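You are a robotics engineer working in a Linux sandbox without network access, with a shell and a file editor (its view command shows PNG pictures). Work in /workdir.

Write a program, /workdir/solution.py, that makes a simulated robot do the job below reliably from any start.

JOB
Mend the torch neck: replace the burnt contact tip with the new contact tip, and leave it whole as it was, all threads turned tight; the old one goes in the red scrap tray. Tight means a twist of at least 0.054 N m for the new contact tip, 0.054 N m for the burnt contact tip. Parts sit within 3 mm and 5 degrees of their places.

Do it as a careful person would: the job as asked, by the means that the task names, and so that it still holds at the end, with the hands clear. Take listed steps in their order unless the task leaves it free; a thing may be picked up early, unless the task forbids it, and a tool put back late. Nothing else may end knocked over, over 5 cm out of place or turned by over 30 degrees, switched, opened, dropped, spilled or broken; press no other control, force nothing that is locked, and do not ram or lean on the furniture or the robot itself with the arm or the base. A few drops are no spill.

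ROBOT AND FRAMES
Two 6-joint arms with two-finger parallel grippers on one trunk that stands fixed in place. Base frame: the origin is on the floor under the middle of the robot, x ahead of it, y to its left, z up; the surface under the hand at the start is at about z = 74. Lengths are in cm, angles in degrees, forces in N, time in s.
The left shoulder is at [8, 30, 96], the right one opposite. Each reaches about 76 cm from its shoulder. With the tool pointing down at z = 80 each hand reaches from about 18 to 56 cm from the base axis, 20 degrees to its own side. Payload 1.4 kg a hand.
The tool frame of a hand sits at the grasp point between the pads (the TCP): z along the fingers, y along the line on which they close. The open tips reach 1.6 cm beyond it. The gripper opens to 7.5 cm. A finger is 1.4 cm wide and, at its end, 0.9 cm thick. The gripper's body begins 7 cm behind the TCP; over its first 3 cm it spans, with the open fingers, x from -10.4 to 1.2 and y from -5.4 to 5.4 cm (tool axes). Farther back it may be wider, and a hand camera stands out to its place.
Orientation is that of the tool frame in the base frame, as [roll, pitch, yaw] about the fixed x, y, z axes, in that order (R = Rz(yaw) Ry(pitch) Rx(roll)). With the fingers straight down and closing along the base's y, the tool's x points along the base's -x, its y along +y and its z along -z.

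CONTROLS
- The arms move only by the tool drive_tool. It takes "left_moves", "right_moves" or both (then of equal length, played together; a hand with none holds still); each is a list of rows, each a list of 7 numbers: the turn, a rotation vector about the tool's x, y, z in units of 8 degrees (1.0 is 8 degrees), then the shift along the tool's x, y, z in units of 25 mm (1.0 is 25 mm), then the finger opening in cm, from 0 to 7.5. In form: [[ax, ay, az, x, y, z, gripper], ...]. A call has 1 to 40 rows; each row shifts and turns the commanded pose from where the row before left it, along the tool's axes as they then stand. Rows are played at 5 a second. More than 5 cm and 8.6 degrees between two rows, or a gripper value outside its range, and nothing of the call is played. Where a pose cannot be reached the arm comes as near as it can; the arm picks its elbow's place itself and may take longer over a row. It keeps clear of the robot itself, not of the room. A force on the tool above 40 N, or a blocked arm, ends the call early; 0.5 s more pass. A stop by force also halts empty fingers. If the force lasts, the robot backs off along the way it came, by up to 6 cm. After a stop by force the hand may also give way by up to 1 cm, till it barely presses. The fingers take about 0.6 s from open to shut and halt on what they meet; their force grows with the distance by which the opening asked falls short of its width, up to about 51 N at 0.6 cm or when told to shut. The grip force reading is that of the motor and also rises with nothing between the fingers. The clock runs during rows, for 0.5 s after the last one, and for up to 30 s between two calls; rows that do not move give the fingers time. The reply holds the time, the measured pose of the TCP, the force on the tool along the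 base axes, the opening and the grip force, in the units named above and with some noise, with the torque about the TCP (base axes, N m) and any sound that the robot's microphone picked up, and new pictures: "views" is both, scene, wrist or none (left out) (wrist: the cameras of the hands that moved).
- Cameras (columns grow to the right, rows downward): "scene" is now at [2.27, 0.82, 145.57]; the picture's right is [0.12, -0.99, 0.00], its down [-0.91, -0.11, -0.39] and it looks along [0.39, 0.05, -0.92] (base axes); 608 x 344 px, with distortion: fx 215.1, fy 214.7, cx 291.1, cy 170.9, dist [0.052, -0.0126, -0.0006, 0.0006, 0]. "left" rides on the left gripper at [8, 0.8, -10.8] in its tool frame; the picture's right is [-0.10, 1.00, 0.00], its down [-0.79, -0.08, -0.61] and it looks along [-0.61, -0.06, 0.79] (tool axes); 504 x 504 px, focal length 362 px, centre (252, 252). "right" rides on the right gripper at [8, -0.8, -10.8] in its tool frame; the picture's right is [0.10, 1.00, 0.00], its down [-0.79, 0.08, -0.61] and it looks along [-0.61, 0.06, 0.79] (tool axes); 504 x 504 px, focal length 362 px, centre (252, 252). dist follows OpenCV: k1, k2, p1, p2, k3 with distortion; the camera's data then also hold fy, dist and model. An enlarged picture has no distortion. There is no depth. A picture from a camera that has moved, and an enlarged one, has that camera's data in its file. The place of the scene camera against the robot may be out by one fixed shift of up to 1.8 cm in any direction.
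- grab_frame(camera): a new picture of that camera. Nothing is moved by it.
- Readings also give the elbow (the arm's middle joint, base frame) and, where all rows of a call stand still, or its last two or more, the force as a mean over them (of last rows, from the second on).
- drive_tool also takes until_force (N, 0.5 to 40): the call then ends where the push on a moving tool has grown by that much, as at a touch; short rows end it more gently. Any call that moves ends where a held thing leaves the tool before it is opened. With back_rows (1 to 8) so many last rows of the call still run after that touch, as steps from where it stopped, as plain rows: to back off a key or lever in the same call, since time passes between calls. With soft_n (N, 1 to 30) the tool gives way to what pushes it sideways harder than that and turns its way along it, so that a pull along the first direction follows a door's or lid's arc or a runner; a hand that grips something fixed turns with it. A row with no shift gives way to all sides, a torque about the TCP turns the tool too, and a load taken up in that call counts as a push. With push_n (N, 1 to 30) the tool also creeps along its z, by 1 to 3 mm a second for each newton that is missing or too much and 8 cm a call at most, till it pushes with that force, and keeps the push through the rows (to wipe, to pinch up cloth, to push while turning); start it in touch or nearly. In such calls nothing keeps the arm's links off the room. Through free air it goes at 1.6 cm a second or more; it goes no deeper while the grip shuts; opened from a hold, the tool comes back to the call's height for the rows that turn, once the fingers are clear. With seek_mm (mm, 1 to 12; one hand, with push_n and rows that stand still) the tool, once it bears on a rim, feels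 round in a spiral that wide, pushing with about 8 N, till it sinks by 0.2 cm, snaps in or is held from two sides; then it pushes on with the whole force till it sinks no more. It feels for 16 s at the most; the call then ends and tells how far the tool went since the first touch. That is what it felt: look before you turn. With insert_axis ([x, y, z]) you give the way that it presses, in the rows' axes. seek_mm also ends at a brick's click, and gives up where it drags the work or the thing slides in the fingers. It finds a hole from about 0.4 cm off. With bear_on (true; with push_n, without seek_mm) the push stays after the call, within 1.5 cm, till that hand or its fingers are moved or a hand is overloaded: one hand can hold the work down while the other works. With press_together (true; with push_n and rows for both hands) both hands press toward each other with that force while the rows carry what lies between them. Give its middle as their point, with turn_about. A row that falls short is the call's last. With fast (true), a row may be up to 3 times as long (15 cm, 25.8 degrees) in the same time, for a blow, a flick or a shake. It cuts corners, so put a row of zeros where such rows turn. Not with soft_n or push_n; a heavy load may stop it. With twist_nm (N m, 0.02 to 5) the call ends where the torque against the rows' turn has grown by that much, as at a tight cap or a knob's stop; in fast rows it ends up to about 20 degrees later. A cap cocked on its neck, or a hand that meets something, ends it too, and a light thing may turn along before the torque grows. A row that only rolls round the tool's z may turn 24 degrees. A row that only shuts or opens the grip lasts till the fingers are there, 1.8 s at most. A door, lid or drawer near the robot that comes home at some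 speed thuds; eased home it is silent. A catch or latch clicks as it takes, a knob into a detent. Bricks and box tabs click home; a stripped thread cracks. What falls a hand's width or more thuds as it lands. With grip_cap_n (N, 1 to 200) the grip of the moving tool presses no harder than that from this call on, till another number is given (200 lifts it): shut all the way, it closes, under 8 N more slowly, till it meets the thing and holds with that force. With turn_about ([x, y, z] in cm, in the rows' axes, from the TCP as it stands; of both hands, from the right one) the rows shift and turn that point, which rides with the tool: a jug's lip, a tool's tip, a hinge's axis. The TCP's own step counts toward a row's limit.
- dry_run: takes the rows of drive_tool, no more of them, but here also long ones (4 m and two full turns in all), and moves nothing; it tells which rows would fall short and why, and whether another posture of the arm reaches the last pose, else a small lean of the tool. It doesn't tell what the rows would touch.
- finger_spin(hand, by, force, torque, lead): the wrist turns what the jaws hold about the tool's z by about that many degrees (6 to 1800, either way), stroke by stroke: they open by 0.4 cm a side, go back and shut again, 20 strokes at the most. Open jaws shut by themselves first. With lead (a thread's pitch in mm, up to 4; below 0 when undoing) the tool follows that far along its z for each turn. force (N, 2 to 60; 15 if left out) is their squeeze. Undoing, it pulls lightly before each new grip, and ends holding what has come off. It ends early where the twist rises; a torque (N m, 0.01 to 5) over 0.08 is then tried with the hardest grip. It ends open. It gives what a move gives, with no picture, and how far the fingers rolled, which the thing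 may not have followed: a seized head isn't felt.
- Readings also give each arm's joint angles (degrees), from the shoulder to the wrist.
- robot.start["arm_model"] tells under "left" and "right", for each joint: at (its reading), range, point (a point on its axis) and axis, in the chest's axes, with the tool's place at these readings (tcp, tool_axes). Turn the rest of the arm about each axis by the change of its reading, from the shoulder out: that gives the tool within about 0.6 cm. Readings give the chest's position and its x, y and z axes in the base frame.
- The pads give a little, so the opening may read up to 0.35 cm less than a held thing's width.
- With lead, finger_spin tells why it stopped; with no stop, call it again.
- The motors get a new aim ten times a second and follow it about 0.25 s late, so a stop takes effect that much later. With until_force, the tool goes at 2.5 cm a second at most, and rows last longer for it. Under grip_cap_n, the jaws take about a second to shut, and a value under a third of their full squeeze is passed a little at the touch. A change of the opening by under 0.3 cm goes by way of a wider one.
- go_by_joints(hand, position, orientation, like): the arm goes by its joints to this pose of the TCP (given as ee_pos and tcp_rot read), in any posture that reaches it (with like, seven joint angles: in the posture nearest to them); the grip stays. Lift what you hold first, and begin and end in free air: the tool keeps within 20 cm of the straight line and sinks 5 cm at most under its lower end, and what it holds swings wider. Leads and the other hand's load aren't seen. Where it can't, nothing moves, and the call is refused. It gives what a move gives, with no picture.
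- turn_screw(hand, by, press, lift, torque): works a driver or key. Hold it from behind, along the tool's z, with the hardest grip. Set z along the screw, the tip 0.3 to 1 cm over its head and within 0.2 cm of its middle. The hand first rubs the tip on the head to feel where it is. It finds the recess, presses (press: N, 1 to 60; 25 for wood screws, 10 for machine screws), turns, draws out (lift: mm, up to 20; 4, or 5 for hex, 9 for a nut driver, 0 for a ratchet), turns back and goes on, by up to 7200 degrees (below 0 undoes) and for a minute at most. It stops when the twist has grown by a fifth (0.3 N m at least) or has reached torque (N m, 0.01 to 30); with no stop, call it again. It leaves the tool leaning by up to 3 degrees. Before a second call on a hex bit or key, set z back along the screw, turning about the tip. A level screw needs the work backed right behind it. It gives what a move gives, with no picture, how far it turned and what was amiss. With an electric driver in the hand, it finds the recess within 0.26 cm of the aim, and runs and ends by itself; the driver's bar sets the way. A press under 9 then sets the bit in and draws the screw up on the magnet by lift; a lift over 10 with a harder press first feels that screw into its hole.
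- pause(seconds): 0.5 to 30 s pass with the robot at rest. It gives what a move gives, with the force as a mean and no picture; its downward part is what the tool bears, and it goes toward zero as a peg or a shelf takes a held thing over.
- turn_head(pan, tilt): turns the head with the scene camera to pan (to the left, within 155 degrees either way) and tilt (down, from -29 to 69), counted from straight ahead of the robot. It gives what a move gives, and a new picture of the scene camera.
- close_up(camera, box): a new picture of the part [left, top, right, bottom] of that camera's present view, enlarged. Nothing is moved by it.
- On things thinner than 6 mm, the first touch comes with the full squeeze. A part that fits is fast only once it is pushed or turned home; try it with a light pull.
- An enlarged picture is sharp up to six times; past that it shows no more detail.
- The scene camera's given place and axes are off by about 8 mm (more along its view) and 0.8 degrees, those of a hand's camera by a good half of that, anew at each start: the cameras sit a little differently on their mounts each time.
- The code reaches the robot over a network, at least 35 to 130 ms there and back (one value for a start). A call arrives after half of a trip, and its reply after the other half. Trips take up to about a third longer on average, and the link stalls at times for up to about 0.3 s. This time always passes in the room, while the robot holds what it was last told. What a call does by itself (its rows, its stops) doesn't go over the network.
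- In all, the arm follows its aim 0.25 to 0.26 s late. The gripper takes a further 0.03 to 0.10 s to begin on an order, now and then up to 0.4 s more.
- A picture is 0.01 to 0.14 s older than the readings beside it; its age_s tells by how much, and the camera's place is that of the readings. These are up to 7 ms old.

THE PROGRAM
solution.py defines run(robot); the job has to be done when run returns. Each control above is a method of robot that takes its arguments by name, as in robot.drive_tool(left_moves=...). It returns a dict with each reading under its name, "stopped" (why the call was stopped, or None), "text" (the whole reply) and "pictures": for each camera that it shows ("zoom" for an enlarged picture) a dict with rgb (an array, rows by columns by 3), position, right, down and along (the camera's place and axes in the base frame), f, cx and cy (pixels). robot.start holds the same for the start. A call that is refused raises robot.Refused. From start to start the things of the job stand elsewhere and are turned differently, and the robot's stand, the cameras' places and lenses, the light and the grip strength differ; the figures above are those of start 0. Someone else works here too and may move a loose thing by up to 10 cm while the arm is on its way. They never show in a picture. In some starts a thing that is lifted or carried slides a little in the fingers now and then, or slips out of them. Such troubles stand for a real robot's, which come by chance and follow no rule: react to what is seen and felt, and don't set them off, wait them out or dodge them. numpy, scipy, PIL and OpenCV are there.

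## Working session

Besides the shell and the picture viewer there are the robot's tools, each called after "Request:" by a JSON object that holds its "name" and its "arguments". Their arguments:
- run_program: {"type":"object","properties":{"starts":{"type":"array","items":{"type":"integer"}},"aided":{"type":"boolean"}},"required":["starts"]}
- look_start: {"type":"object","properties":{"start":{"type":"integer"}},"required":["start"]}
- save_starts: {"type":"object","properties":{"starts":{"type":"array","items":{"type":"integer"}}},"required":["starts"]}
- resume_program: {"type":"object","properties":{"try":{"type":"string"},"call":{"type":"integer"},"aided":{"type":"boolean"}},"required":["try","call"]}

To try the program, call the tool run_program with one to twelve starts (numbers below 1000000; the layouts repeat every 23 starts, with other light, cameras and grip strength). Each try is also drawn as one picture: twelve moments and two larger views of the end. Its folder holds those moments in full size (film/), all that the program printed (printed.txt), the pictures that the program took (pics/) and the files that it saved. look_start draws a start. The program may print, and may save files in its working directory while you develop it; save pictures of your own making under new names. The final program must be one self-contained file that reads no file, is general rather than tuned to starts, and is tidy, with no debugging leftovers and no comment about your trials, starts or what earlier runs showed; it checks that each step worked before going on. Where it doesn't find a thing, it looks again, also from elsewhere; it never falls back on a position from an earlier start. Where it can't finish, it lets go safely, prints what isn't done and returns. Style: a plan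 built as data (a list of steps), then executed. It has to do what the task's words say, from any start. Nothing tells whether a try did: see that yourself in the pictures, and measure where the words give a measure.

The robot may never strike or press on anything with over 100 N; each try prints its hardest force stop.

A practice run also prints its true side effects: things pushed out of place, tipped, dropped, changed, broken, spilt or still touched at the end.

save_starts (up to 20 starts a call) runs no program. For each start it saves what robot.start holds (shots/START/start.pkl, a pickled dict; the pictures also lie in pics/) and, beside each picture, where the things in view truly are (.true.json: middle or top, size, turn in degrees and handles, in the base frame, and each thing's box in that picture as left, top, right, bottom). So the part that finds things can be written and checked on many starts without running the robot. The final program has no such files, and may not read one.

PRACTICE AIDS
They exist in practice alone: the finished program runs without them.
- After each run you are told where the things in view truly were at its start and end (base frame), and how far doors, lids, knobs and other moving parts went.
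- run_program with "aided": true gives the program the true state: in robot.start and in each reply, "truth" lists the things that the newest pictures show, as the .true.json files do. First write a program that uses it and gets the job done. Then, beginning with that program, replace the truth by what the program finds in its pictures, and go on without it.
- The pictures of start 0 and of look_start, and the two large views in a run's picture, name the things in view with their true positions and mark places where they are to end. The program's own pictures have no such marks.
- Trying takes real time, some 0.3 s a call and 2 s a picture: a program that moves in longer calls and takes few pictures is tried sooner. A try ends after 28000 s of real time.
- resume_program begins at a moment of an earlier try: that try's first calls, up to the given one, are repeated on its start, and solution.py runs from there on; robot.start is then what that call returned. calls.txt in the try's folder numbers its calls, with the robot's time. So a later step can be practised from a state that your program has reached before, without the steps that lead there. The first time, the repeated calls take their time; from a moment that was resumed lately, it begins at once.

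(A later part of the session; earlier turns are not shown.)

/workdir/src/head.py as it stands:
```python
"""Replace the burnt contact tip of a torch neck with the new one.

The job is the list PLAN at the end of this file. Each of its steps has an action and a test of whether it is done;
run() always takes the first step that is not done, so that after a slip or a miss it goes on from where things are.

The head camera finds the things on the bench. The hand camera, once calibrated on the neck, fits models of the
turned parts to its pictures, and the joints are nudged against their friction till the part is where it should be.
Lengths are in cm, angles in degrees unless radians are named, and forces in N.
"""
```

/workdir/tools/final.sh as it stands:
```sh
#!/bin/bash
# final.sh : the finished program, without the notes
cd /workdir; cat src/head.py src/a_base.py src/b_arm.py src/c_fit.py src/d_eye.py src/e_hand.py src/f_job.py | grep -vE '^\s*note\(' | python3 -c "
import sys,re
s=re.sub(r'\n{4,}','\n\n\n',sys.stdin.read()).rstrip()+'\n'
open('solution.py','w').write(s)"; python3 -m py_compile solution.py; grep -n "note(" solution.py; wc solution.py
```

```bash
cd /workdir; grep -n -E "drag|HOOK|TROUBLE|TRUE|STEP" runs/064_start322/log.txt | cut -c1-200 | sed -n '/HOOK dropped/,$p' | head -40; ls runs/064_start322/film
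```

```text
93:HOOK dropped by tray [40.7   8.91 74.  ]
99:#109 t168 STEP name=drop
109:#119   TRUE new contact tip [42.0, 6.7, 74.6] tilt 90 yaw 113.0
110:#119   TRUE red scrap tray [35.0, 11.0, 75.4] tilt 0 yaw -87.0
112:#120 t187 TROUBLE what=the new tip is not where it was
113:#121   TRUE new contact tip [42.0, 6.5, 74.6] tilt 90 yaw 113.0
119:#127 t201 STEP name=drop
126:#131 t209 TROUBLE what=there is no way to grip the new tip where it is
132:#135 t218 STEP name=make room to grip a cramped part
135:#138 t226 drag_tray hand=right at=[0.  4.3 2.2] shift=[-3.2  0.   0. ] z=[ 0.    0.26 -0.97]
139:#146   TRUE new contact tip [42.3, 6.6, 74.6] tilt 90 yaw 115.0
140:#146   TRUE red scrap tray [35.6, 10.8, 75.4] tilt 0 yaw -90.0
141:#147   TRUE red scrap tray [33.5, 10.6, 75.5] tilt 1 yaw -91.0
142:#150 t252 STEP name=drop
150:#155 t268 TROUBLE what=there is no way to grip the new tip where it is
156:#159 t278 STEP name=make room to grip a cramped part
158:#162 t286 STEP name=drop
166:#167 t304 TROUBLE what=there is no way to grip the new tip where it is
172:#171 t314 STEP name=make room to grip a cramped part
175:#174 t322 STEP name=drop
182:#179 t342 TROUBLE what=there is no way to grip the new tip where it is
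188:#183 t352 STEP name=make room to grip a cramped part
191:#186 t360 STEP name=drop
199:#191 t378 TROUBLE what=there is no way to grip the new tip where it is
205:#195 t388 STEP name=make room to grip a cramped part
208:#198 t396 STEP name=drop
216:#203 t414 TROUBLE what=there is no way to grip the new tip where it is
222:#207 t424 STEP name=make room to grip a cramped part
225:#210 t432 STEP name=drop
233:#215 t450 TROUBLE what=there is no way to grip the new tip where it is
239:#219 t460 STEP name=make room to grip a cramped part
242:#222 t468 STEP name=drop
249:#227 t487 TROUBLE what=there is no way to grip the new tip where it is
255:#231 t496 STEP name=make room to grip a cramped part
258:#234 t504 STEP name=drop
266:#239 t522 TROUBLE what=there is no way to grip the new tip where it is
272:#243 t532 STEP name=make room to grip a cramped part
275:#246 t540 STEP name=draw the hands clear
00_0s.png
01_25s.png
02_53s.png
03_76s.png
04_103s.png
05_135s.png
06_172s.png
07_218s.png
08_278s.png
09_352s.png
10_460s.png
11_550s.png
```

```bash
cd /workdir; sed -n 86,142p runs/064_start322/log.txt | cut -c1-200
```

```text
#93   TRUE new contact tip [50.8, -9.0, 82.3] tilt 2 yaw -7.0
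#94 t135 sight TIP q0.81 s0.89 room [51.29 -7.9  80.  ] [1.2 0.2] tool [0.59 0.02 3.32] [-14.5  -0.4]
HOOK fetched new tip after 0
#95   TRUE new contact tip [40.0, 7.7, 83.8] tilt 44 yaw 48.0
#95 t142 arrived off=0.59
#97   TRUE new contact tip [39.9, 7.7, 78.8] tilt 44 yaw 48.0
#98   TRUE new contact tip [40.0, 5.5, 76.1] tilt 0 yaw 57.0
HOOK dropped by tray [40.7   8.91 74.  ]
#108 t168 arrived off=0.35
#109 t168 overview
#109 t168 tray tray=[35.25 11.75 90.  ] score=0.8183117508888245
#109 t168 survey name=nozzle likely=[(array([ 38.42, -14.84,  74.  ]), array([0., 0., 1.]), np.float64(0.92))]
#109 t168 survey name=new tip likely=[(array([40.76,  6.31, 74.  ]), array([0., 0., 1.]), np.float64(0.7)), (array([ 37.7 , -14.73,  74.59]), array([ 0.95, -0.31,  0.  ]), np.float64(0.48))]
#109 t168 STEP name=drop
#110 t168 overview
#110 t168 tray tray=[35.25 11.75 90.  ] score=0.8166834712028503
#110 t168 survey name=nozzle likely=[(array([ 38.41, -14.83,  74.  ]), array([0., 0., 1.]), np.float64(0.91))]
#110 t168 survey name=new tip likely=[(array([40.78,  6.32, 74.  ]), array([0., 0., 1.]), np.float64(0.69)), (array([ 37.69, -14.73,  74.59]), array([ 0.95, -0.31,  0.  ]), np.float64(0.49))]
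#110 t168 grip name=new tip fallback=right yaw=-60 lean=38
#110 t168 grip name=new tip fallback=right yaw=-60 lean=38
#112 t180 arrived off=0.39
#115 t180 sight TIP q0.53 s0.53 room [40.38  6.72 74.26] [-1.4 -0.2] tool [ 1.47  0.42 10.06] [-34.1  -0.8]
#118 t184 sight TIP q0.51 s0.45 room [39.93  6.94 74.25] [-1.3  0.1] tool [ 1.44 -0.07  6.17] [-34.2  -0.2]
#119   TRUE new contact tip [42.0, 6.7, 74.6] tilt 90 yaw 113.0
#119   TRUE red scrap tray [35.0, 11.0, 75.4] tilt 0 yaw -87.0
#120 t187 sight TIP q0.19 s-0.00 room [38.01  7.33 75.1 ] [-1.   0.8] tool [ 2.87 -0.67  2.09] [-34.5   1. ]
#120 t187 TROUBLE what=the new tip is not where it was
#121   TRUE new contact tip [42.0, 6.5, 74.6] tilt 90 yaw 113.0
#126 t201 arrived off=0.36
#127 t201 overview
#127 t201 tray tray=[36.   11.75 90.  ] score=0.8178385496139526
#127 t201 survey name=nozzle likely=[(array([ 38.42, -14.84,  74.  ]), array([0., 0., 1.]), np.float64(0.92))]
#127 t201 survey name=new tip likely=[(array([42.07,  7.18, 74.  ]), array([0., 0., 1.]), np.float64(0.84)), (array([ 37.69, -14.73,  74.59]), array([ 0.95, -0.31,  0.  ]), np.float64(0.48))]
#127 t201 STEP name=drop
#128 t201 overview
#128 t201 tray tray=[36.   11.75 90.  ] score=0.818098783493042
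#128 t201 survey name=nozzle likely=[(array([ 38.42, -14.84,  74.  ]), array([0., 0., 1.]), np.float64(0.92))]
#128 t201 survey name=new tip likely=[(array([42.06,  7.17, 74.  ]), array([0., 0., 1.]), np.float64(0.82)), (array([ 37.69, -14.73,  74.59]), array([ 0.95, -0.31,  0.  ]), np.float64(0.48))]
#131 t209 sight TIP q0.43 s0.82 room [43.98  8.15 74.8 ] [-51. -25.] tool [-11.15  -0.81  10.21] [53.7 18.7]
#131 t209 sight TIP q0.83 s0.80 room [40.35  6.47 75.11] [52.4 23. ] tool [-7.39  0.58  9.93] [-53.3 -21. ]
#131 t209 TROUBLE what=there is no way to grip the new tip where it is
#134 t218 arrived off=0.35
#135 t218 overview
#135 t218 tray tray=[36.   11.75 90.  ] score=0.8179969787597656
#135 t218 survey name=nozzle likely=[(array([ 38.41, -14.84,  74.  ]), array([0., 0., 1.]), np.float64(0.91))]
#135 t218 survey name=new tip likely=[(array([42.06,  7.17, 74.  ]), array([0., 0., 1.]), np.float64(0.82)), (array([ 37.69, -14.73,  74.59]), array([ 0.95, -0.31,  0.  ]), np.float64(0.48))]
#135 t218 STEP name=make room to grip a cramped part
#138 t226 sight TIP q0.41 s0.80 room [44.03  8.27 74.86] [-51.5 -24.7] tool [-11.28  -0.82  10.13] [53.9 19.1]
#138 t226 sight TIP q0.82 s0.79 room [40.33  6.55 75.13] [52.2 23.5] tool [-7.46  0.59  9.9 ] [-53.5 -20.4]
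#138 t226 drag_tray hand=right at=[0.  4.3 2.2] shift=[-3.2  0.   0. ] z=[ 0.    0.26 -0.97]
#140 t232 arrived off=0.44
#141 t232 tray tray=[35.75 13.25 90.  ] score=0.848432183265686
#145 t240 settle miss=[ 0.08  0.07 -0.07 -0.07  0.86 -0.04] tries=1
#146   TRUE new contact tip [42.3, 6.6, 74.6] tilt 90 yaw 115.0
#146   TRUE red scrap tray [35.6, 10.8, 75.4] tilt 0 yaw -90.0
#147   TRUE red scrap tray [33.5, 10.6, 75.5] tilt 1 yaw -91.0
#150 t252 STEP name=drop
```

View /workdir/runs/064_start322/film.png

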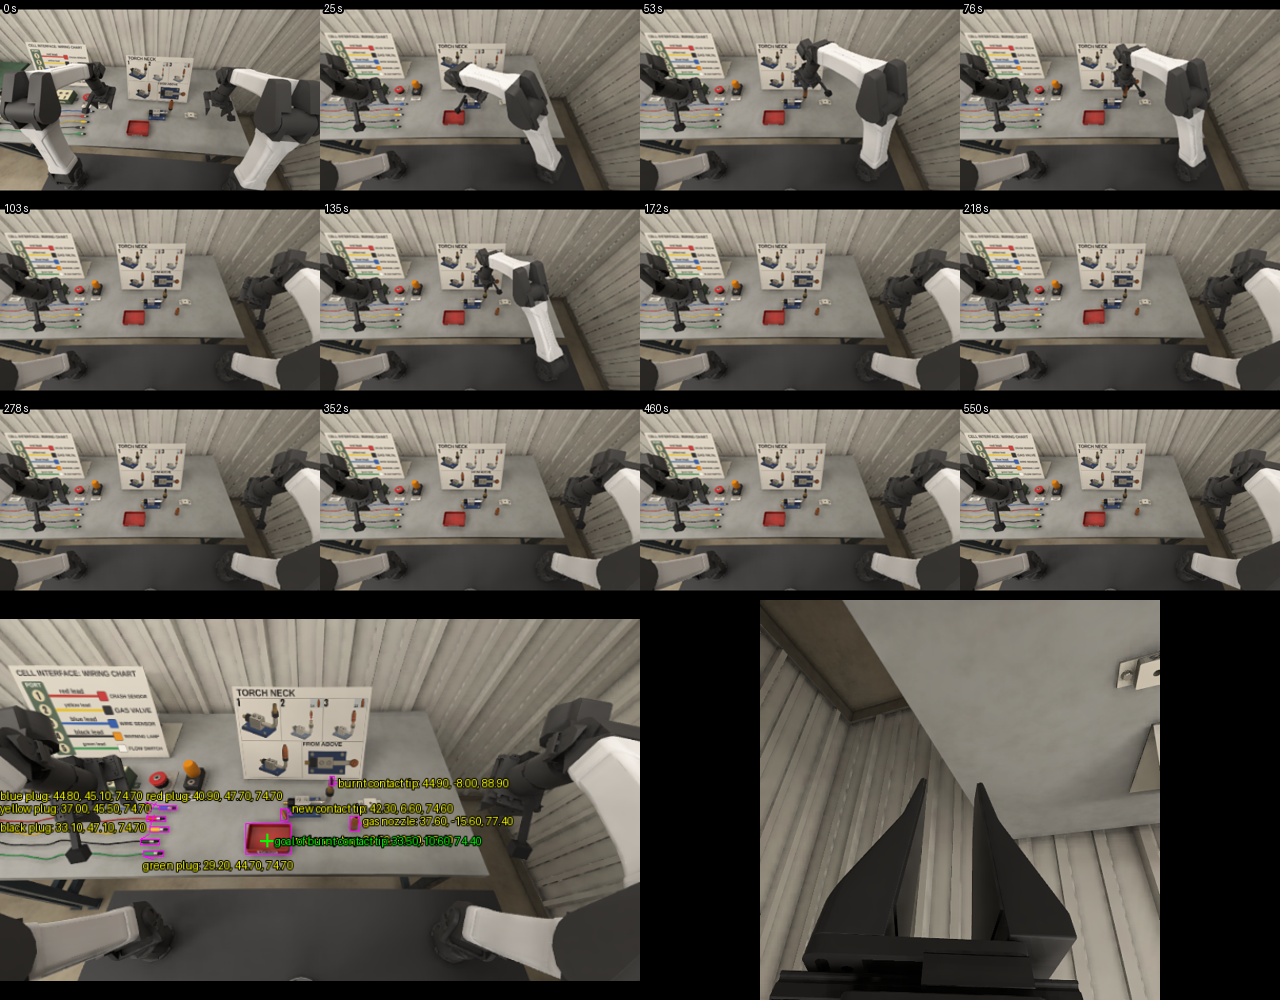

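```bash
cd /workdir; bash tools/final.sh; cp solution.py bak/final_c13.py; rm -rf bak/src_c13; cp -r src bak/src_c13; md5sum solution.py; python3 -m pyflakes solution.py 2>/dev/null; grep -n -E "traceback|log\(|truth|open\(" solution.py | head
```

```text
  2151  14135 113545 solution.py
5875b3764f013ee0551cf6ee4b634ba3  solution.py
889:        slope = np.hypot(*np.gradient(np.log(grey + 10)))
```

Request:
{"name": "run_program", "arguments": {"starts": [336,337,338,339,340,341,342,343,344,345,346,347]}}

```text
start 336: the program ran to its end; ended at 1041 s after 565 calls; force stops 0; side effects: none; picture: runs/065_start336/film.png
truly, at the start (base frame, cm): new contact tip middle [38.1, -5.4, 76.1], turned -173.0 degrees; gas nozzle middle [39.9, 2.0, 87.9], turned -90.0 degrees; red scrap tray top [30.6, 4.4, 74.4], turned -84.0 degrees; red scrap tray middle [30.6, 4.4, 75.4], turned 96.0 degrees; leaflet middle [65.9, -5.8, 87.3], turned -92.0 degrees
truly, at the end (base frame, cm): new contact tip middle [39.9, 2.0, 88.9], turned -73.0 degrees; gas nozzle middle [39.9, 2.0, 87.9], turned -27.0 degrees; burnt contact tip middle [30.7, 3.6, 76.5], turned -53.0 degrees; red scrap tray top [30.6, 4.4, 74.4], turned -84.0 degrees; yellow plug middle [32.0, 55.5, 74.7], turned 0.0 degrees; green plug middle [24.2, 54.7, 74.7], turned 0.0 degrees; black plug middle [28.1, 57.1, 74.7], turned 0.0 degrees; blue plug middle [39.8, 55.1, 74.7], turned 0.0 degrees; red plug middle [35.9, 57.7, 74.7], turned 0.0 degrees; red scrap tray middle [30.6, 4.4, 75.4], turned 96.0 degrees
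Trouble: the left arm stopped: stopped in row 14 (left hand): the held thing left the tool; the commanded pose is now the measured one
Trouble: the nozzle has to be gripped anew
Trouble: the right arm stopped: stopped in row 9 (right hand): the held thing left the tool; the commanded pose is now the measured one
Trouble: the nozzle is not where it was
Done: the new tip is tight, the nozzle is on, and the burnt tip is in the scrap tray.

start 337: the program ran to its end; ended at 793 s after 407 calls; force stops 0; side effects: none; picture: runs/065_start337/film.png
truly, at the start (base frame, cm): new contact tip middle [43.5, -17.8, 76.1], turned -87.0 degrees; gas nozzle middle [44.9, -13.0, 87.9], turned -90.0 degrees; red scrap tray top [34.4, 6.0, 74.4], turned 90.0 degrees; yellow plug middle [37.0, 40.5, 74.7], turned 0.0 degrees; blue plug middle [44.8, 40.1, 74.7], turned 0.0 degrees; red plug middle [40.9, 42.7, 74.7], turned 0.0 degrees; black plug middle [33.1, 42.1, 74.7], turned 0.0 degrees; green plug middle [29.2, 39.7, 74.7], turned 0.0 degrees; red scrap tray middle [34.4, 6.0, 75.4], turned -90.0 degrees; leaflet middle [64.1, -1.1, 87.3], turned -94.0 degrees
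truly, at the end (base frame, cm): new contact tip middle [44.9, -13.0, 88.9], turned -47.0 degrees; gas nozzle middle [44.8, -13.0, 87.9], turned -99.0 degrees; burnt contact tip middle [34.7, 6.4, 76.5], turned -122.0 degrees; red scrap tray top [34.4, 6.0, 74.4], turned 90.0 degrees; green plug middle [29.2, 39.7, 74.7], turned 0.0 degrees; black plug middle [33.1, 42.1, 74.7], turned 0.0 degrees; yellow plug middle [37.0, 40.5, 74.7], turned 0.0 degrees; red plug middle [40.9, 42.7, 74.7], turned 0.0 degrees; blue plug middle [44.8, 40.1, 74.7], turned 0.0 degrees; red scrap tray middle [34.4, 6.0, 75.4], turned -90.0 degrees
Done: the new tip is tight, the nozzle is on, and the burnt tip is in the scrap tray.

start 338: the program ran to its end; ended at 799 s after 405 calls; force stops 0; side effects: none; picture: runs/065_start338/film.png
truly, at the start (base frame, cm): new contact tip middle [37.4, -17.4, 76.1], turned -164.0 degrees; gas nozzle middle [36.7, -12.7, 87.9], turned -135.0 degrees; red scrap tray top [42.7, 8.2, 74.4], turned 45.0 degrees; leaflet middle [54.5, -41.0, 87.3], turned -129.0 degrees; red scrap tray middle [42.7, 8.2, 75.4], turned -135.0 degrees; green plug middle [62.9, 35.6, 74.7], turned -45.0 degrees; black plug middle [67.3, 34.6, 74.7], turned -45.0 degrees; yellow plug middle [68.9, 30.7, 74.7], turned -45.0 degrees; red plug middle [73.3, 29.5, 74.7], turned -45.0 degrees; blue plug middle [74.2, 24.9, 74.7], turned -45.0 degrees
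truly, at the end (base frame, cm): new contact tip middle [36.7, -12.7, 88.9], turned -137.0 degrees; gas nozzle middle [36.7, -12.7, 87.9], turned -133.0 degrees; burnt contact tip middle [43.5, 9.1, 76.5], turned -173.0 degrees; red scrap tray top [42.7, 8.2, 74.4], turned 45.0 degrees; leaflet middle [54.5, -41.0, 87.3], turned -129.0 degrees; green plug middle [62.9, 35.6, 74.7], turned -45.0 degrees; red scrap tray middle [42.7, 8.2, 75.4], turned -135.0 degrees; black plug middle [67.3, 34.6, 74.7], turned -45.0 degrees
Done: the new tip is tight, the nozzle is on, and the burnt tip is in the scrap tray.

start 339: the program ran to its end; ended at 813 s after 412 calls; force stops 0; side effects: none; picture: runs/065_start339/film.png
truly, at the start (base frame, cm): new contact tip middle [44.8, 2.1, 76.1], turned 45.0 degrees; gas nozzle middle [39.9, 7.0, 87.9], turned -90.0 degrees; red scrap tray top [29.4, 26.0, 74.4], turned 90.0 degrees; red scrap tray middle [29.4, 26.0, 75.4], turned -90.0 degrees; blue plug middle [39.8, 60.1, 74.7], turned 0.0 degrees; leaflet middle [63.3, -6.3, 87.3], turned -76.0 degrees; red plug middle [35.9, 62.7, 74.7], turned 0.0 degrees
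truly, at the end (base frame, cm): new contact tip middle [39.9, 7.0, 88.9], turned 151.0 degrees; gas nozzle middle [39.9, 7.0, 87.9], turned -85.0 degrees; burnt contact tip middle [30.8, 25.6, 75.0], turned 81.0 degrees; red scrap tray top [29.4, 26.0, 74.4], turned 90.0 degrees; red scrap tray middle [29.4, 26.0, 75.4], turned -90.0 degrees; green plug middle [24.2, 59.7, 74.7], turned 0.0 degrees; yellow plug middle [32.0, 60.5, 74.7], turned 0.0 degrees; black plug middle [28.1, 62.1, 74.7], turned 0.0 degrees; blue plug middle [39.8, 60.1, 74.7], turned 0.0 degrees; red plug middle [35.9, 62.7, 74.7], turned 0.0 degrees
Done: the new tip is tight, the nozzle is on, and the burnt tip is in the scrap tray.

start 340: the program ran to its end; ended at 937 s after 505 calls; force stops 0; side effects: none; picture: runs/065_start340/film.png
truly, at the start (base frame, cm): new contact tip middle [43.0, -13.3, 76.1], turned -112.0 degrees; gas nozzle middle [44.9, 2.0, 87.9], turned -90.0 degrees; red scrap tray top [34.4, 21.0, 74.4], turned 90.0 degrees; red scrap tray middle [34.4, 21.0, 75.4], turned -90.0 degrees; blue plug middle [44.8, 55.1, 74.7], turned 0.0 degrees; yellow plug middle [37.0, 55.5, 74.7], turned 0.0 degrees; leaflet middle [68.6, 2.4, 87.3], turned -98.0 degrees
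truly, at the end (base frame, cm): new contact tip middle [44.9, 2.0, 88.9], turned -98.0 degrees; gas nozzle middle [44.9, 2.0, 87.9], turned -94.0 degrees; burnt contact tip middle [34.4, 21.0, 76.5], turned -21.0 degrees; red scrap tray top [34.4, 21.0, 74.4], turned 90.0 degrees; green plug middle [29.2, 54.7, 74.7], turned 0.0 degrees; yellow plug middle [37.0, 55.5, 74.7], turned 0.0 degrees; black plug middle [33.1, 57.1, 74.7], turned 0.0 degrees; red scrap tray middle [34.4, 21.0, 75.4], turned -90.0 degrees; red plug middle [40.9, 57.7, 74.7], turned 0.0 degrees; blue plug middle [44.8, 55.1, 74.7], turned 0.0 degrees
Trouble: the left arm stopped: stopped in row 12 (left hand): the held thing left the tool; the commanded pose is now the measured one
Trouble: the nozzle has to be gripped anew
Done: the new tip is tight, the nozzle is on, and the burnt tip is in the scrap tray.

start 341: the program ran to its end; ended at 813 s after 413 calls; force stops 0; side effects: none; picture: runs/065_start341/film.png
truly, at the start (base frame, cm): gas nozzle middle [39.9, 7.0, 87.9], turned -90.0 degrees; red scrap tray top [29.4, 26.0, 74.4], turned 90.0 degrees; red scrap tray middle [29.4, 26.0, 75.4], turned -90.0 degrees; leaflet middle [61.8, 7.5, 87.3], turned -82.0 degrees
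truly, at the end (base frame, cm): new contact tip middle [39.9, 7.0, 88.9], turned -142.0 degrees; gas nozzle middle [39.8, 7.0, 87.9], turned -87.0 degrees; burnt contact tip middle [30.9, 25.9, 75.0], turned -95.0 degrees; red scrap tray top [29.4, 26.0, 74.4], turned 90.0 degrees; red scrap tray middle [29.4, 26.0, 75.4], turned -90.0 degrees; green plug middle [24.2, 59.7, 74.7], turned 0.0 degrees; yellow plug middle [32.0, 60.5, 74.7], turned 0.0 degrees; blue plug middle [39.8, 60.1, 74.7], turned 0.0 degrees; red plug middle [35.9, 62.7, 74.7], turned 0.0 degrees
Done: the new tip is tight, the nozzle is on, and the burnt tip is in the scrap tray.

start 342: the program ran to its end; ended at 808 s after 410 calls; force stops 0; side effects: none; picture: runs/065_start342/film.png
truly, at the start (base frame, cm): new contact tip middle [56.1, -24.9, 76.1], turned 20.0 degrees; gas nozzle middle [44.9, -13.0, 87.9], turned -90.0 degrees; red scrap tray top [34.4, 6.0, 74.4], turned 90.0 degrees; yellow plug middle [37.0, 40.5, 74.7], turned 0.0 degrees; blue plug middle [44.8, 40.1, 74.7], turned 0.0 degrees; red plug middle [40.9, 42.7, 74.7], turned 0.0 degrees; black plug middle [33.1, 42.1, 74.7], turned 0.0 degrees; green plug middle [29.2, 39.7, 74.7], turned 0.0 degrees; red scrap tray middle [34.4, 6.0, 75.4], turned -90.0 degrees; leaflet middle [67.1, -0.2, 87.3], turned -100.0 degrees
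truly, at the end (base frame, cm): new contact tip middle [44.9, -13.0, 88.9], turned 86.0 degrees; gas nozzle middle [44.9, -13.0, 87.9], turned -97.0 degrees; burnt contact tip middle [35.0, 6.5, 76.5], turned -10.0 degrees; red scrap tray top [34.4, 6.0, 74.4], turned 90.0 degrees; green plug middle [29.2, 39.7, 74.7], turned 0.0 degrees; black plug middle [33.1, 42.1, 74.7], turned 0.0 degrees; yellow plug middle [37.0, 40.5, 74.7], turned 0.0 degrees; red plug middle [40.9, 42.7, 74.7], turned 0.0 degrees; blue plug middle [44.8, 40.1, 74.7], turned 0.0 degrees; red scrap tray middle [34.4, 6.0, 75.4], turned -90.0 degrees
Done: the new tip is tight, the nozzle is on, and the burnt tip is in the scrap tray.

start 343: the program ran to its end; ended at 823 s after 423 calls; force stops 0; side effects: none; picture: runs/065_start343/film.png
truly, at the start (base frame, cm): new contact tip middle [41.5, -17.8, 76.1], turned 79.0 degrees; gas nozzle middle [43.8, -12.7, 87.9], turned -135.0 degrees; red scrap tray top [49.8, 8.2, 74.4], turned 45.0 degrees; red scrap tray middle [49.8, 8.2, 75.4], turned -135.0 degrees; leaflet middle [73.0, -27.6, 87.3], turned -135.0 degrees; green plug middle [69.9, 35.6, 74.7], turned -45.0 degrees; black plug middle [74.4, 34.6, 74.7], turned -45.0 degrees; yellow plug middle [76.0, 30.7, 74.7], turned -45.0 degrees; red plug middle [80.3, 29.5, 74.7], turned -45.0 degrees; blue plug middle [81.2, 24.9, 74.7], turned -45.0 degrees
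truly, at the end (base frame, cm): new contact tip middle [43.8, -12.7, 88.9], turned 133.0 degrees; gas nozzle middle [43.7, -12.7, 87.9], turned -139.0 degrees; burnt contact tip middle [49.6, 8.0, 75.0], turned -48.0 degrees; red scrap tray top [49.8, 8.2, 74.4], turned 45.0 degrees; red scrap tray middle [49.8, 8.2, 75.4], turned -135.0 degrees
Done: the new tip is tight, the nozzle is on, and the burnt tip is in the scrap tray.

start 344: the program ran to its end; ended at 773 s after 401 calls; force stops 0; side effects: none; picture: runs/065_start344/film.png
truly, at the start (base frame, cm): gas nozzle middle [39.9, -3.0, 87.9], turned -90.0 degrees; red scrap tray top [48.7, -6.0, 74.4], turned 15.0 degrees; blue plug middle [39.8, 50.1, 74.7], turned 0.0 degrees; yellow plug middle [32.0, 50.5, 74.7], turned 0.0 degrees; red plug middle [35.9, 52.7, 74.7], turned 0.0 degrees; red scrap tray middle [48.7, -6.0, 75.4], turned -165.0 degrees; leaflet middle [72.4, -4.1, 87.3], turned -94.0 degrees
truly, at the end (base frame, cm): new contact tip middle [39.9, -3.0, 88.9], turned 25.0 degrees; gas nozzle middle [39.9, -3.0, 87.9], turned -90.0 degrees; red scrap tray top [48.7, -6.0, 74.4], turned 15.0 degrees; yellow plug middle [32.0, 50.5, 74.7], turned 0.0 degrees; green plug middle [24.2, 49.7, 74.7], turned 0.0 degrees; black plug middle [28.1, 52.1, 74.7], turned 0.0 degrees; blue plug middle [39.8, 50.1, 74.7], turned 0.0 degrees; red plug middle [35.9, 52.7, 74.7], turned 0.0 degrees
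Done: the new tip is tight, the nozzle is on, and the burnt tip is in the scrap tray.

start 345: the program ran to its end; ended at 816 s after 429 calls; force stops 0; side effects: none; picture: runs/065_start345/film.png
truly, at the start (base frame, cm): new contact tip middle [52.5, -8.3, 76.1], turned -7.0 degrees; gas nozzle middle [44.9, -8.0, 87.9], turned -90.0 degrees; red scrap tray top [34.4, 11.0, 74.4], turned 90.0 degrees; yellow plug middle [37.0, 45.5, 74.7], turned 0.0 degrees; blue plug middle [44.8, 45.1, 74.7], turned 0.0 degrees; red plug middle [40.9, 47.7, 74.7], turned 0.0 degrees; green plug middle [29.2, 44.7, 74.7], turned 0.0 degrees; black plug middle [33.1, 47.1, 74.7], turned 0.0 degrees; red scrap tray middle [34.4, 11.0, 75.4], turned -90.0 degrees; leaflet middle [66.0, 0.5, 87.3], turned -91.0 degrees
truly, at the end (base frame, cm): new contact tip middle [44.9, -8.0, 88.9], turned 121.0 degrees; gas nozzle middle [44.9, -8.0, 87.9], turned -92.0 degrees; burnt contact tip middle [34.9, 12.0, 76.5], turned -6.0 degrees; red scrap tray top [34.4, 11.0, 74.4], turned 90.0 degrees; green plug middle [29.2, 44.7, 74.7], turned 0.0 degrees; black plug middle [33.1, 47.1, 74.7], turned 0.0 degrees; yellow plug middle [37.0, 45.5, 74.7], turned 0.0 degrees; red plug middle [40.9, 47.7, 74.7], turned 0.0 degrees; blue plug middle [44.8, 45.1, 74.7], turned 0.0 degrees; red scrap tray middle [34.4, 11.0, 75.4], turned -90.0 degrees
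Done: the new tip is tight, the nozzle is on, and the burnt tip is in the scrap tray.

start 346: the program ran to its end; ended at 922 s after 481 calls; force stops 0; side effects: none; picture: runs/065_start346/film.png
truly, at the start (base frame, cm): new contact tip middle [47.4, -21.2, 76.1], turned -42.0 degrees; gas nozzle middle [44.9, -3.0, 87.9], turned -90.0 degrees; red scrap tray top [34.4, 16.0, 74.4], turned 90.0 degrees; red scrap tray middle [34.4, 16.0, 75.4], turned -90.0 degrees; yellow plug middle [37.0, 50.5, 74.7], turned 0.0 degrees; blue plug middle [44.8, 50.1, 74.7], turned 0.0 degrees; green plug middle [29.2, 49.7, 74.7], turned 0.0 degrees; red plug middle [40.9, 52.7, 74.7], turned 0.0 degrees; black plug middle [33.1, 52.1, 74.7], turned 0.0 degrees; leaflet middle [63.6, -4.1, 87.3], turned -89.0 degrees
truly, at the end (base frame, cm): new contact tip middle [44.9, -3.0, 88.9], turned 54.0 degrees; gas nozzle middle [44.9, -3.0, 87.9], turned 50.0 degrees; burnt contact tip middle [35.0, 17.3, 76.5], turned -16.0 degrees; red scrap tray top [34.4, 16.0, 74.4], turned 90.0 degrees; green plug middle [29.2, 49.7, 74.7], turned 0.0 degrees; black plug middle [33.1, 52.1, 74.7], turned 0.0 degrees; yellow plug middle [37.0, 50.5, 74.7], turned 0.0 degrees; red plug middle [40.9, 52.7, 74.7], turned 0.0 degrees; blue plug middle [44.8, 50.1, 74.7], turned 0.0 degrees; red scrap tray middle [34.4, 16.0, 75.4], turned -90.0 degrees
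Trouble: the right arm stopped: stopped in row 21 (right hand): the held thing left the tool; the commanded pose is now the measured one
Trouble: the nozzle has to be gripped anew
Done: the new tip is tight, the nozzle is on, and the burnt tip is in the scrap tray.

start 347: the program ran to its end; ended at 757 s after 392 calls; force stops 0; side effects: none; picture: runs/065_start347/film.png
truly, at the start (base frame, cm): new contact tip middle [42.5, 1.4, 76.1], turned 45.0 degrees; gas nozzle middle [44.9, 7.0, 87.9], turned -90.0 degrees; red scrap tray top [34.4, 26.0, 74.4], turned 90.0 degrees; red scrap tray middle [34.4, 26.0, 75.4], turned -90.0 degrees; leaflet middle [71.8, 17.6, 87.3], turned -71.0 degrees
truly, at the end (base frame, cm): new contact tip middle [44.9, 7.0, 88.9], turned 41.0 degrees; gas nozzle middle [44.9, 7.0, 87.9], turned -84.0 degrees; burnt contact tip middle [34.6, 25.9, 76.5], turned -123.0 degrees; red scrap tray top [34.4, 26.0, 74.4], turned 90.0 degrees; red scrap tray middle [34.4, 26.0, 75.4], turned -90.0 degrees; green plug middle [29.2, 59.7, 74.7], turned 0.0 degrees; yellow plug middle [37.0, 60.5, 74.7], turned 0.0 degrees; black plug middle [33.1, 62.1, 74.7], turned 0.0 degrees; blue plug middle [44.8, 60.1, 74.7], turned 0.0 degrees
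Done: the new tip is tight, the nozzle is on, and the burnt tip is in the scrap tray.
```

```bash
cd /workdir; cat tools/ends.py | head -30; python3 tools/ends.py 065
```

```text
import sys,glob,cv2,numpy as np,os,re
sys.path.insert(0,'/workdir/tools')
out=[]
for d in sorted(glob.glob(f'/workdir/runs/{sys.argv[1]}_start*'),key=lambda d:int(d.split('start')[-1])):
    im=cv2.imread(sorted(glob.glob(d+'/film/*.png'))[-1])
    c=cv2.resize(im[140:290,200:440],None,fx=1.5,fy=1.5,interpolation=cv2.INTER_CUBIC)
    cv2.putText(c,d.split('_')[-1],(3,14),0,0.5,(0,255,255),1);out.append(c)
    if os.path.exists(d+'/log.txt'):
        t=open(d+'/log.txt').read();k=t.rfind('screw the new tip tight')
        print(d.split('/')[-1],'twists',[round(float(x),2) for x in re.findall(r'stroke twist=(\S+)',t[k:])],'heights',[(a[:3],round(float(b),2)) for a,b in re.findall(r'height name=(.*?) height=(\S+)',t[k:])])
while len(out)%4: out.append(np.zeros_like(out[0]))
cv2.imwrite('/workdir/tmp/m.png',np.vstack([np.hstack(out[i:i+4]) for i in range(0,len(out),4)]))
```

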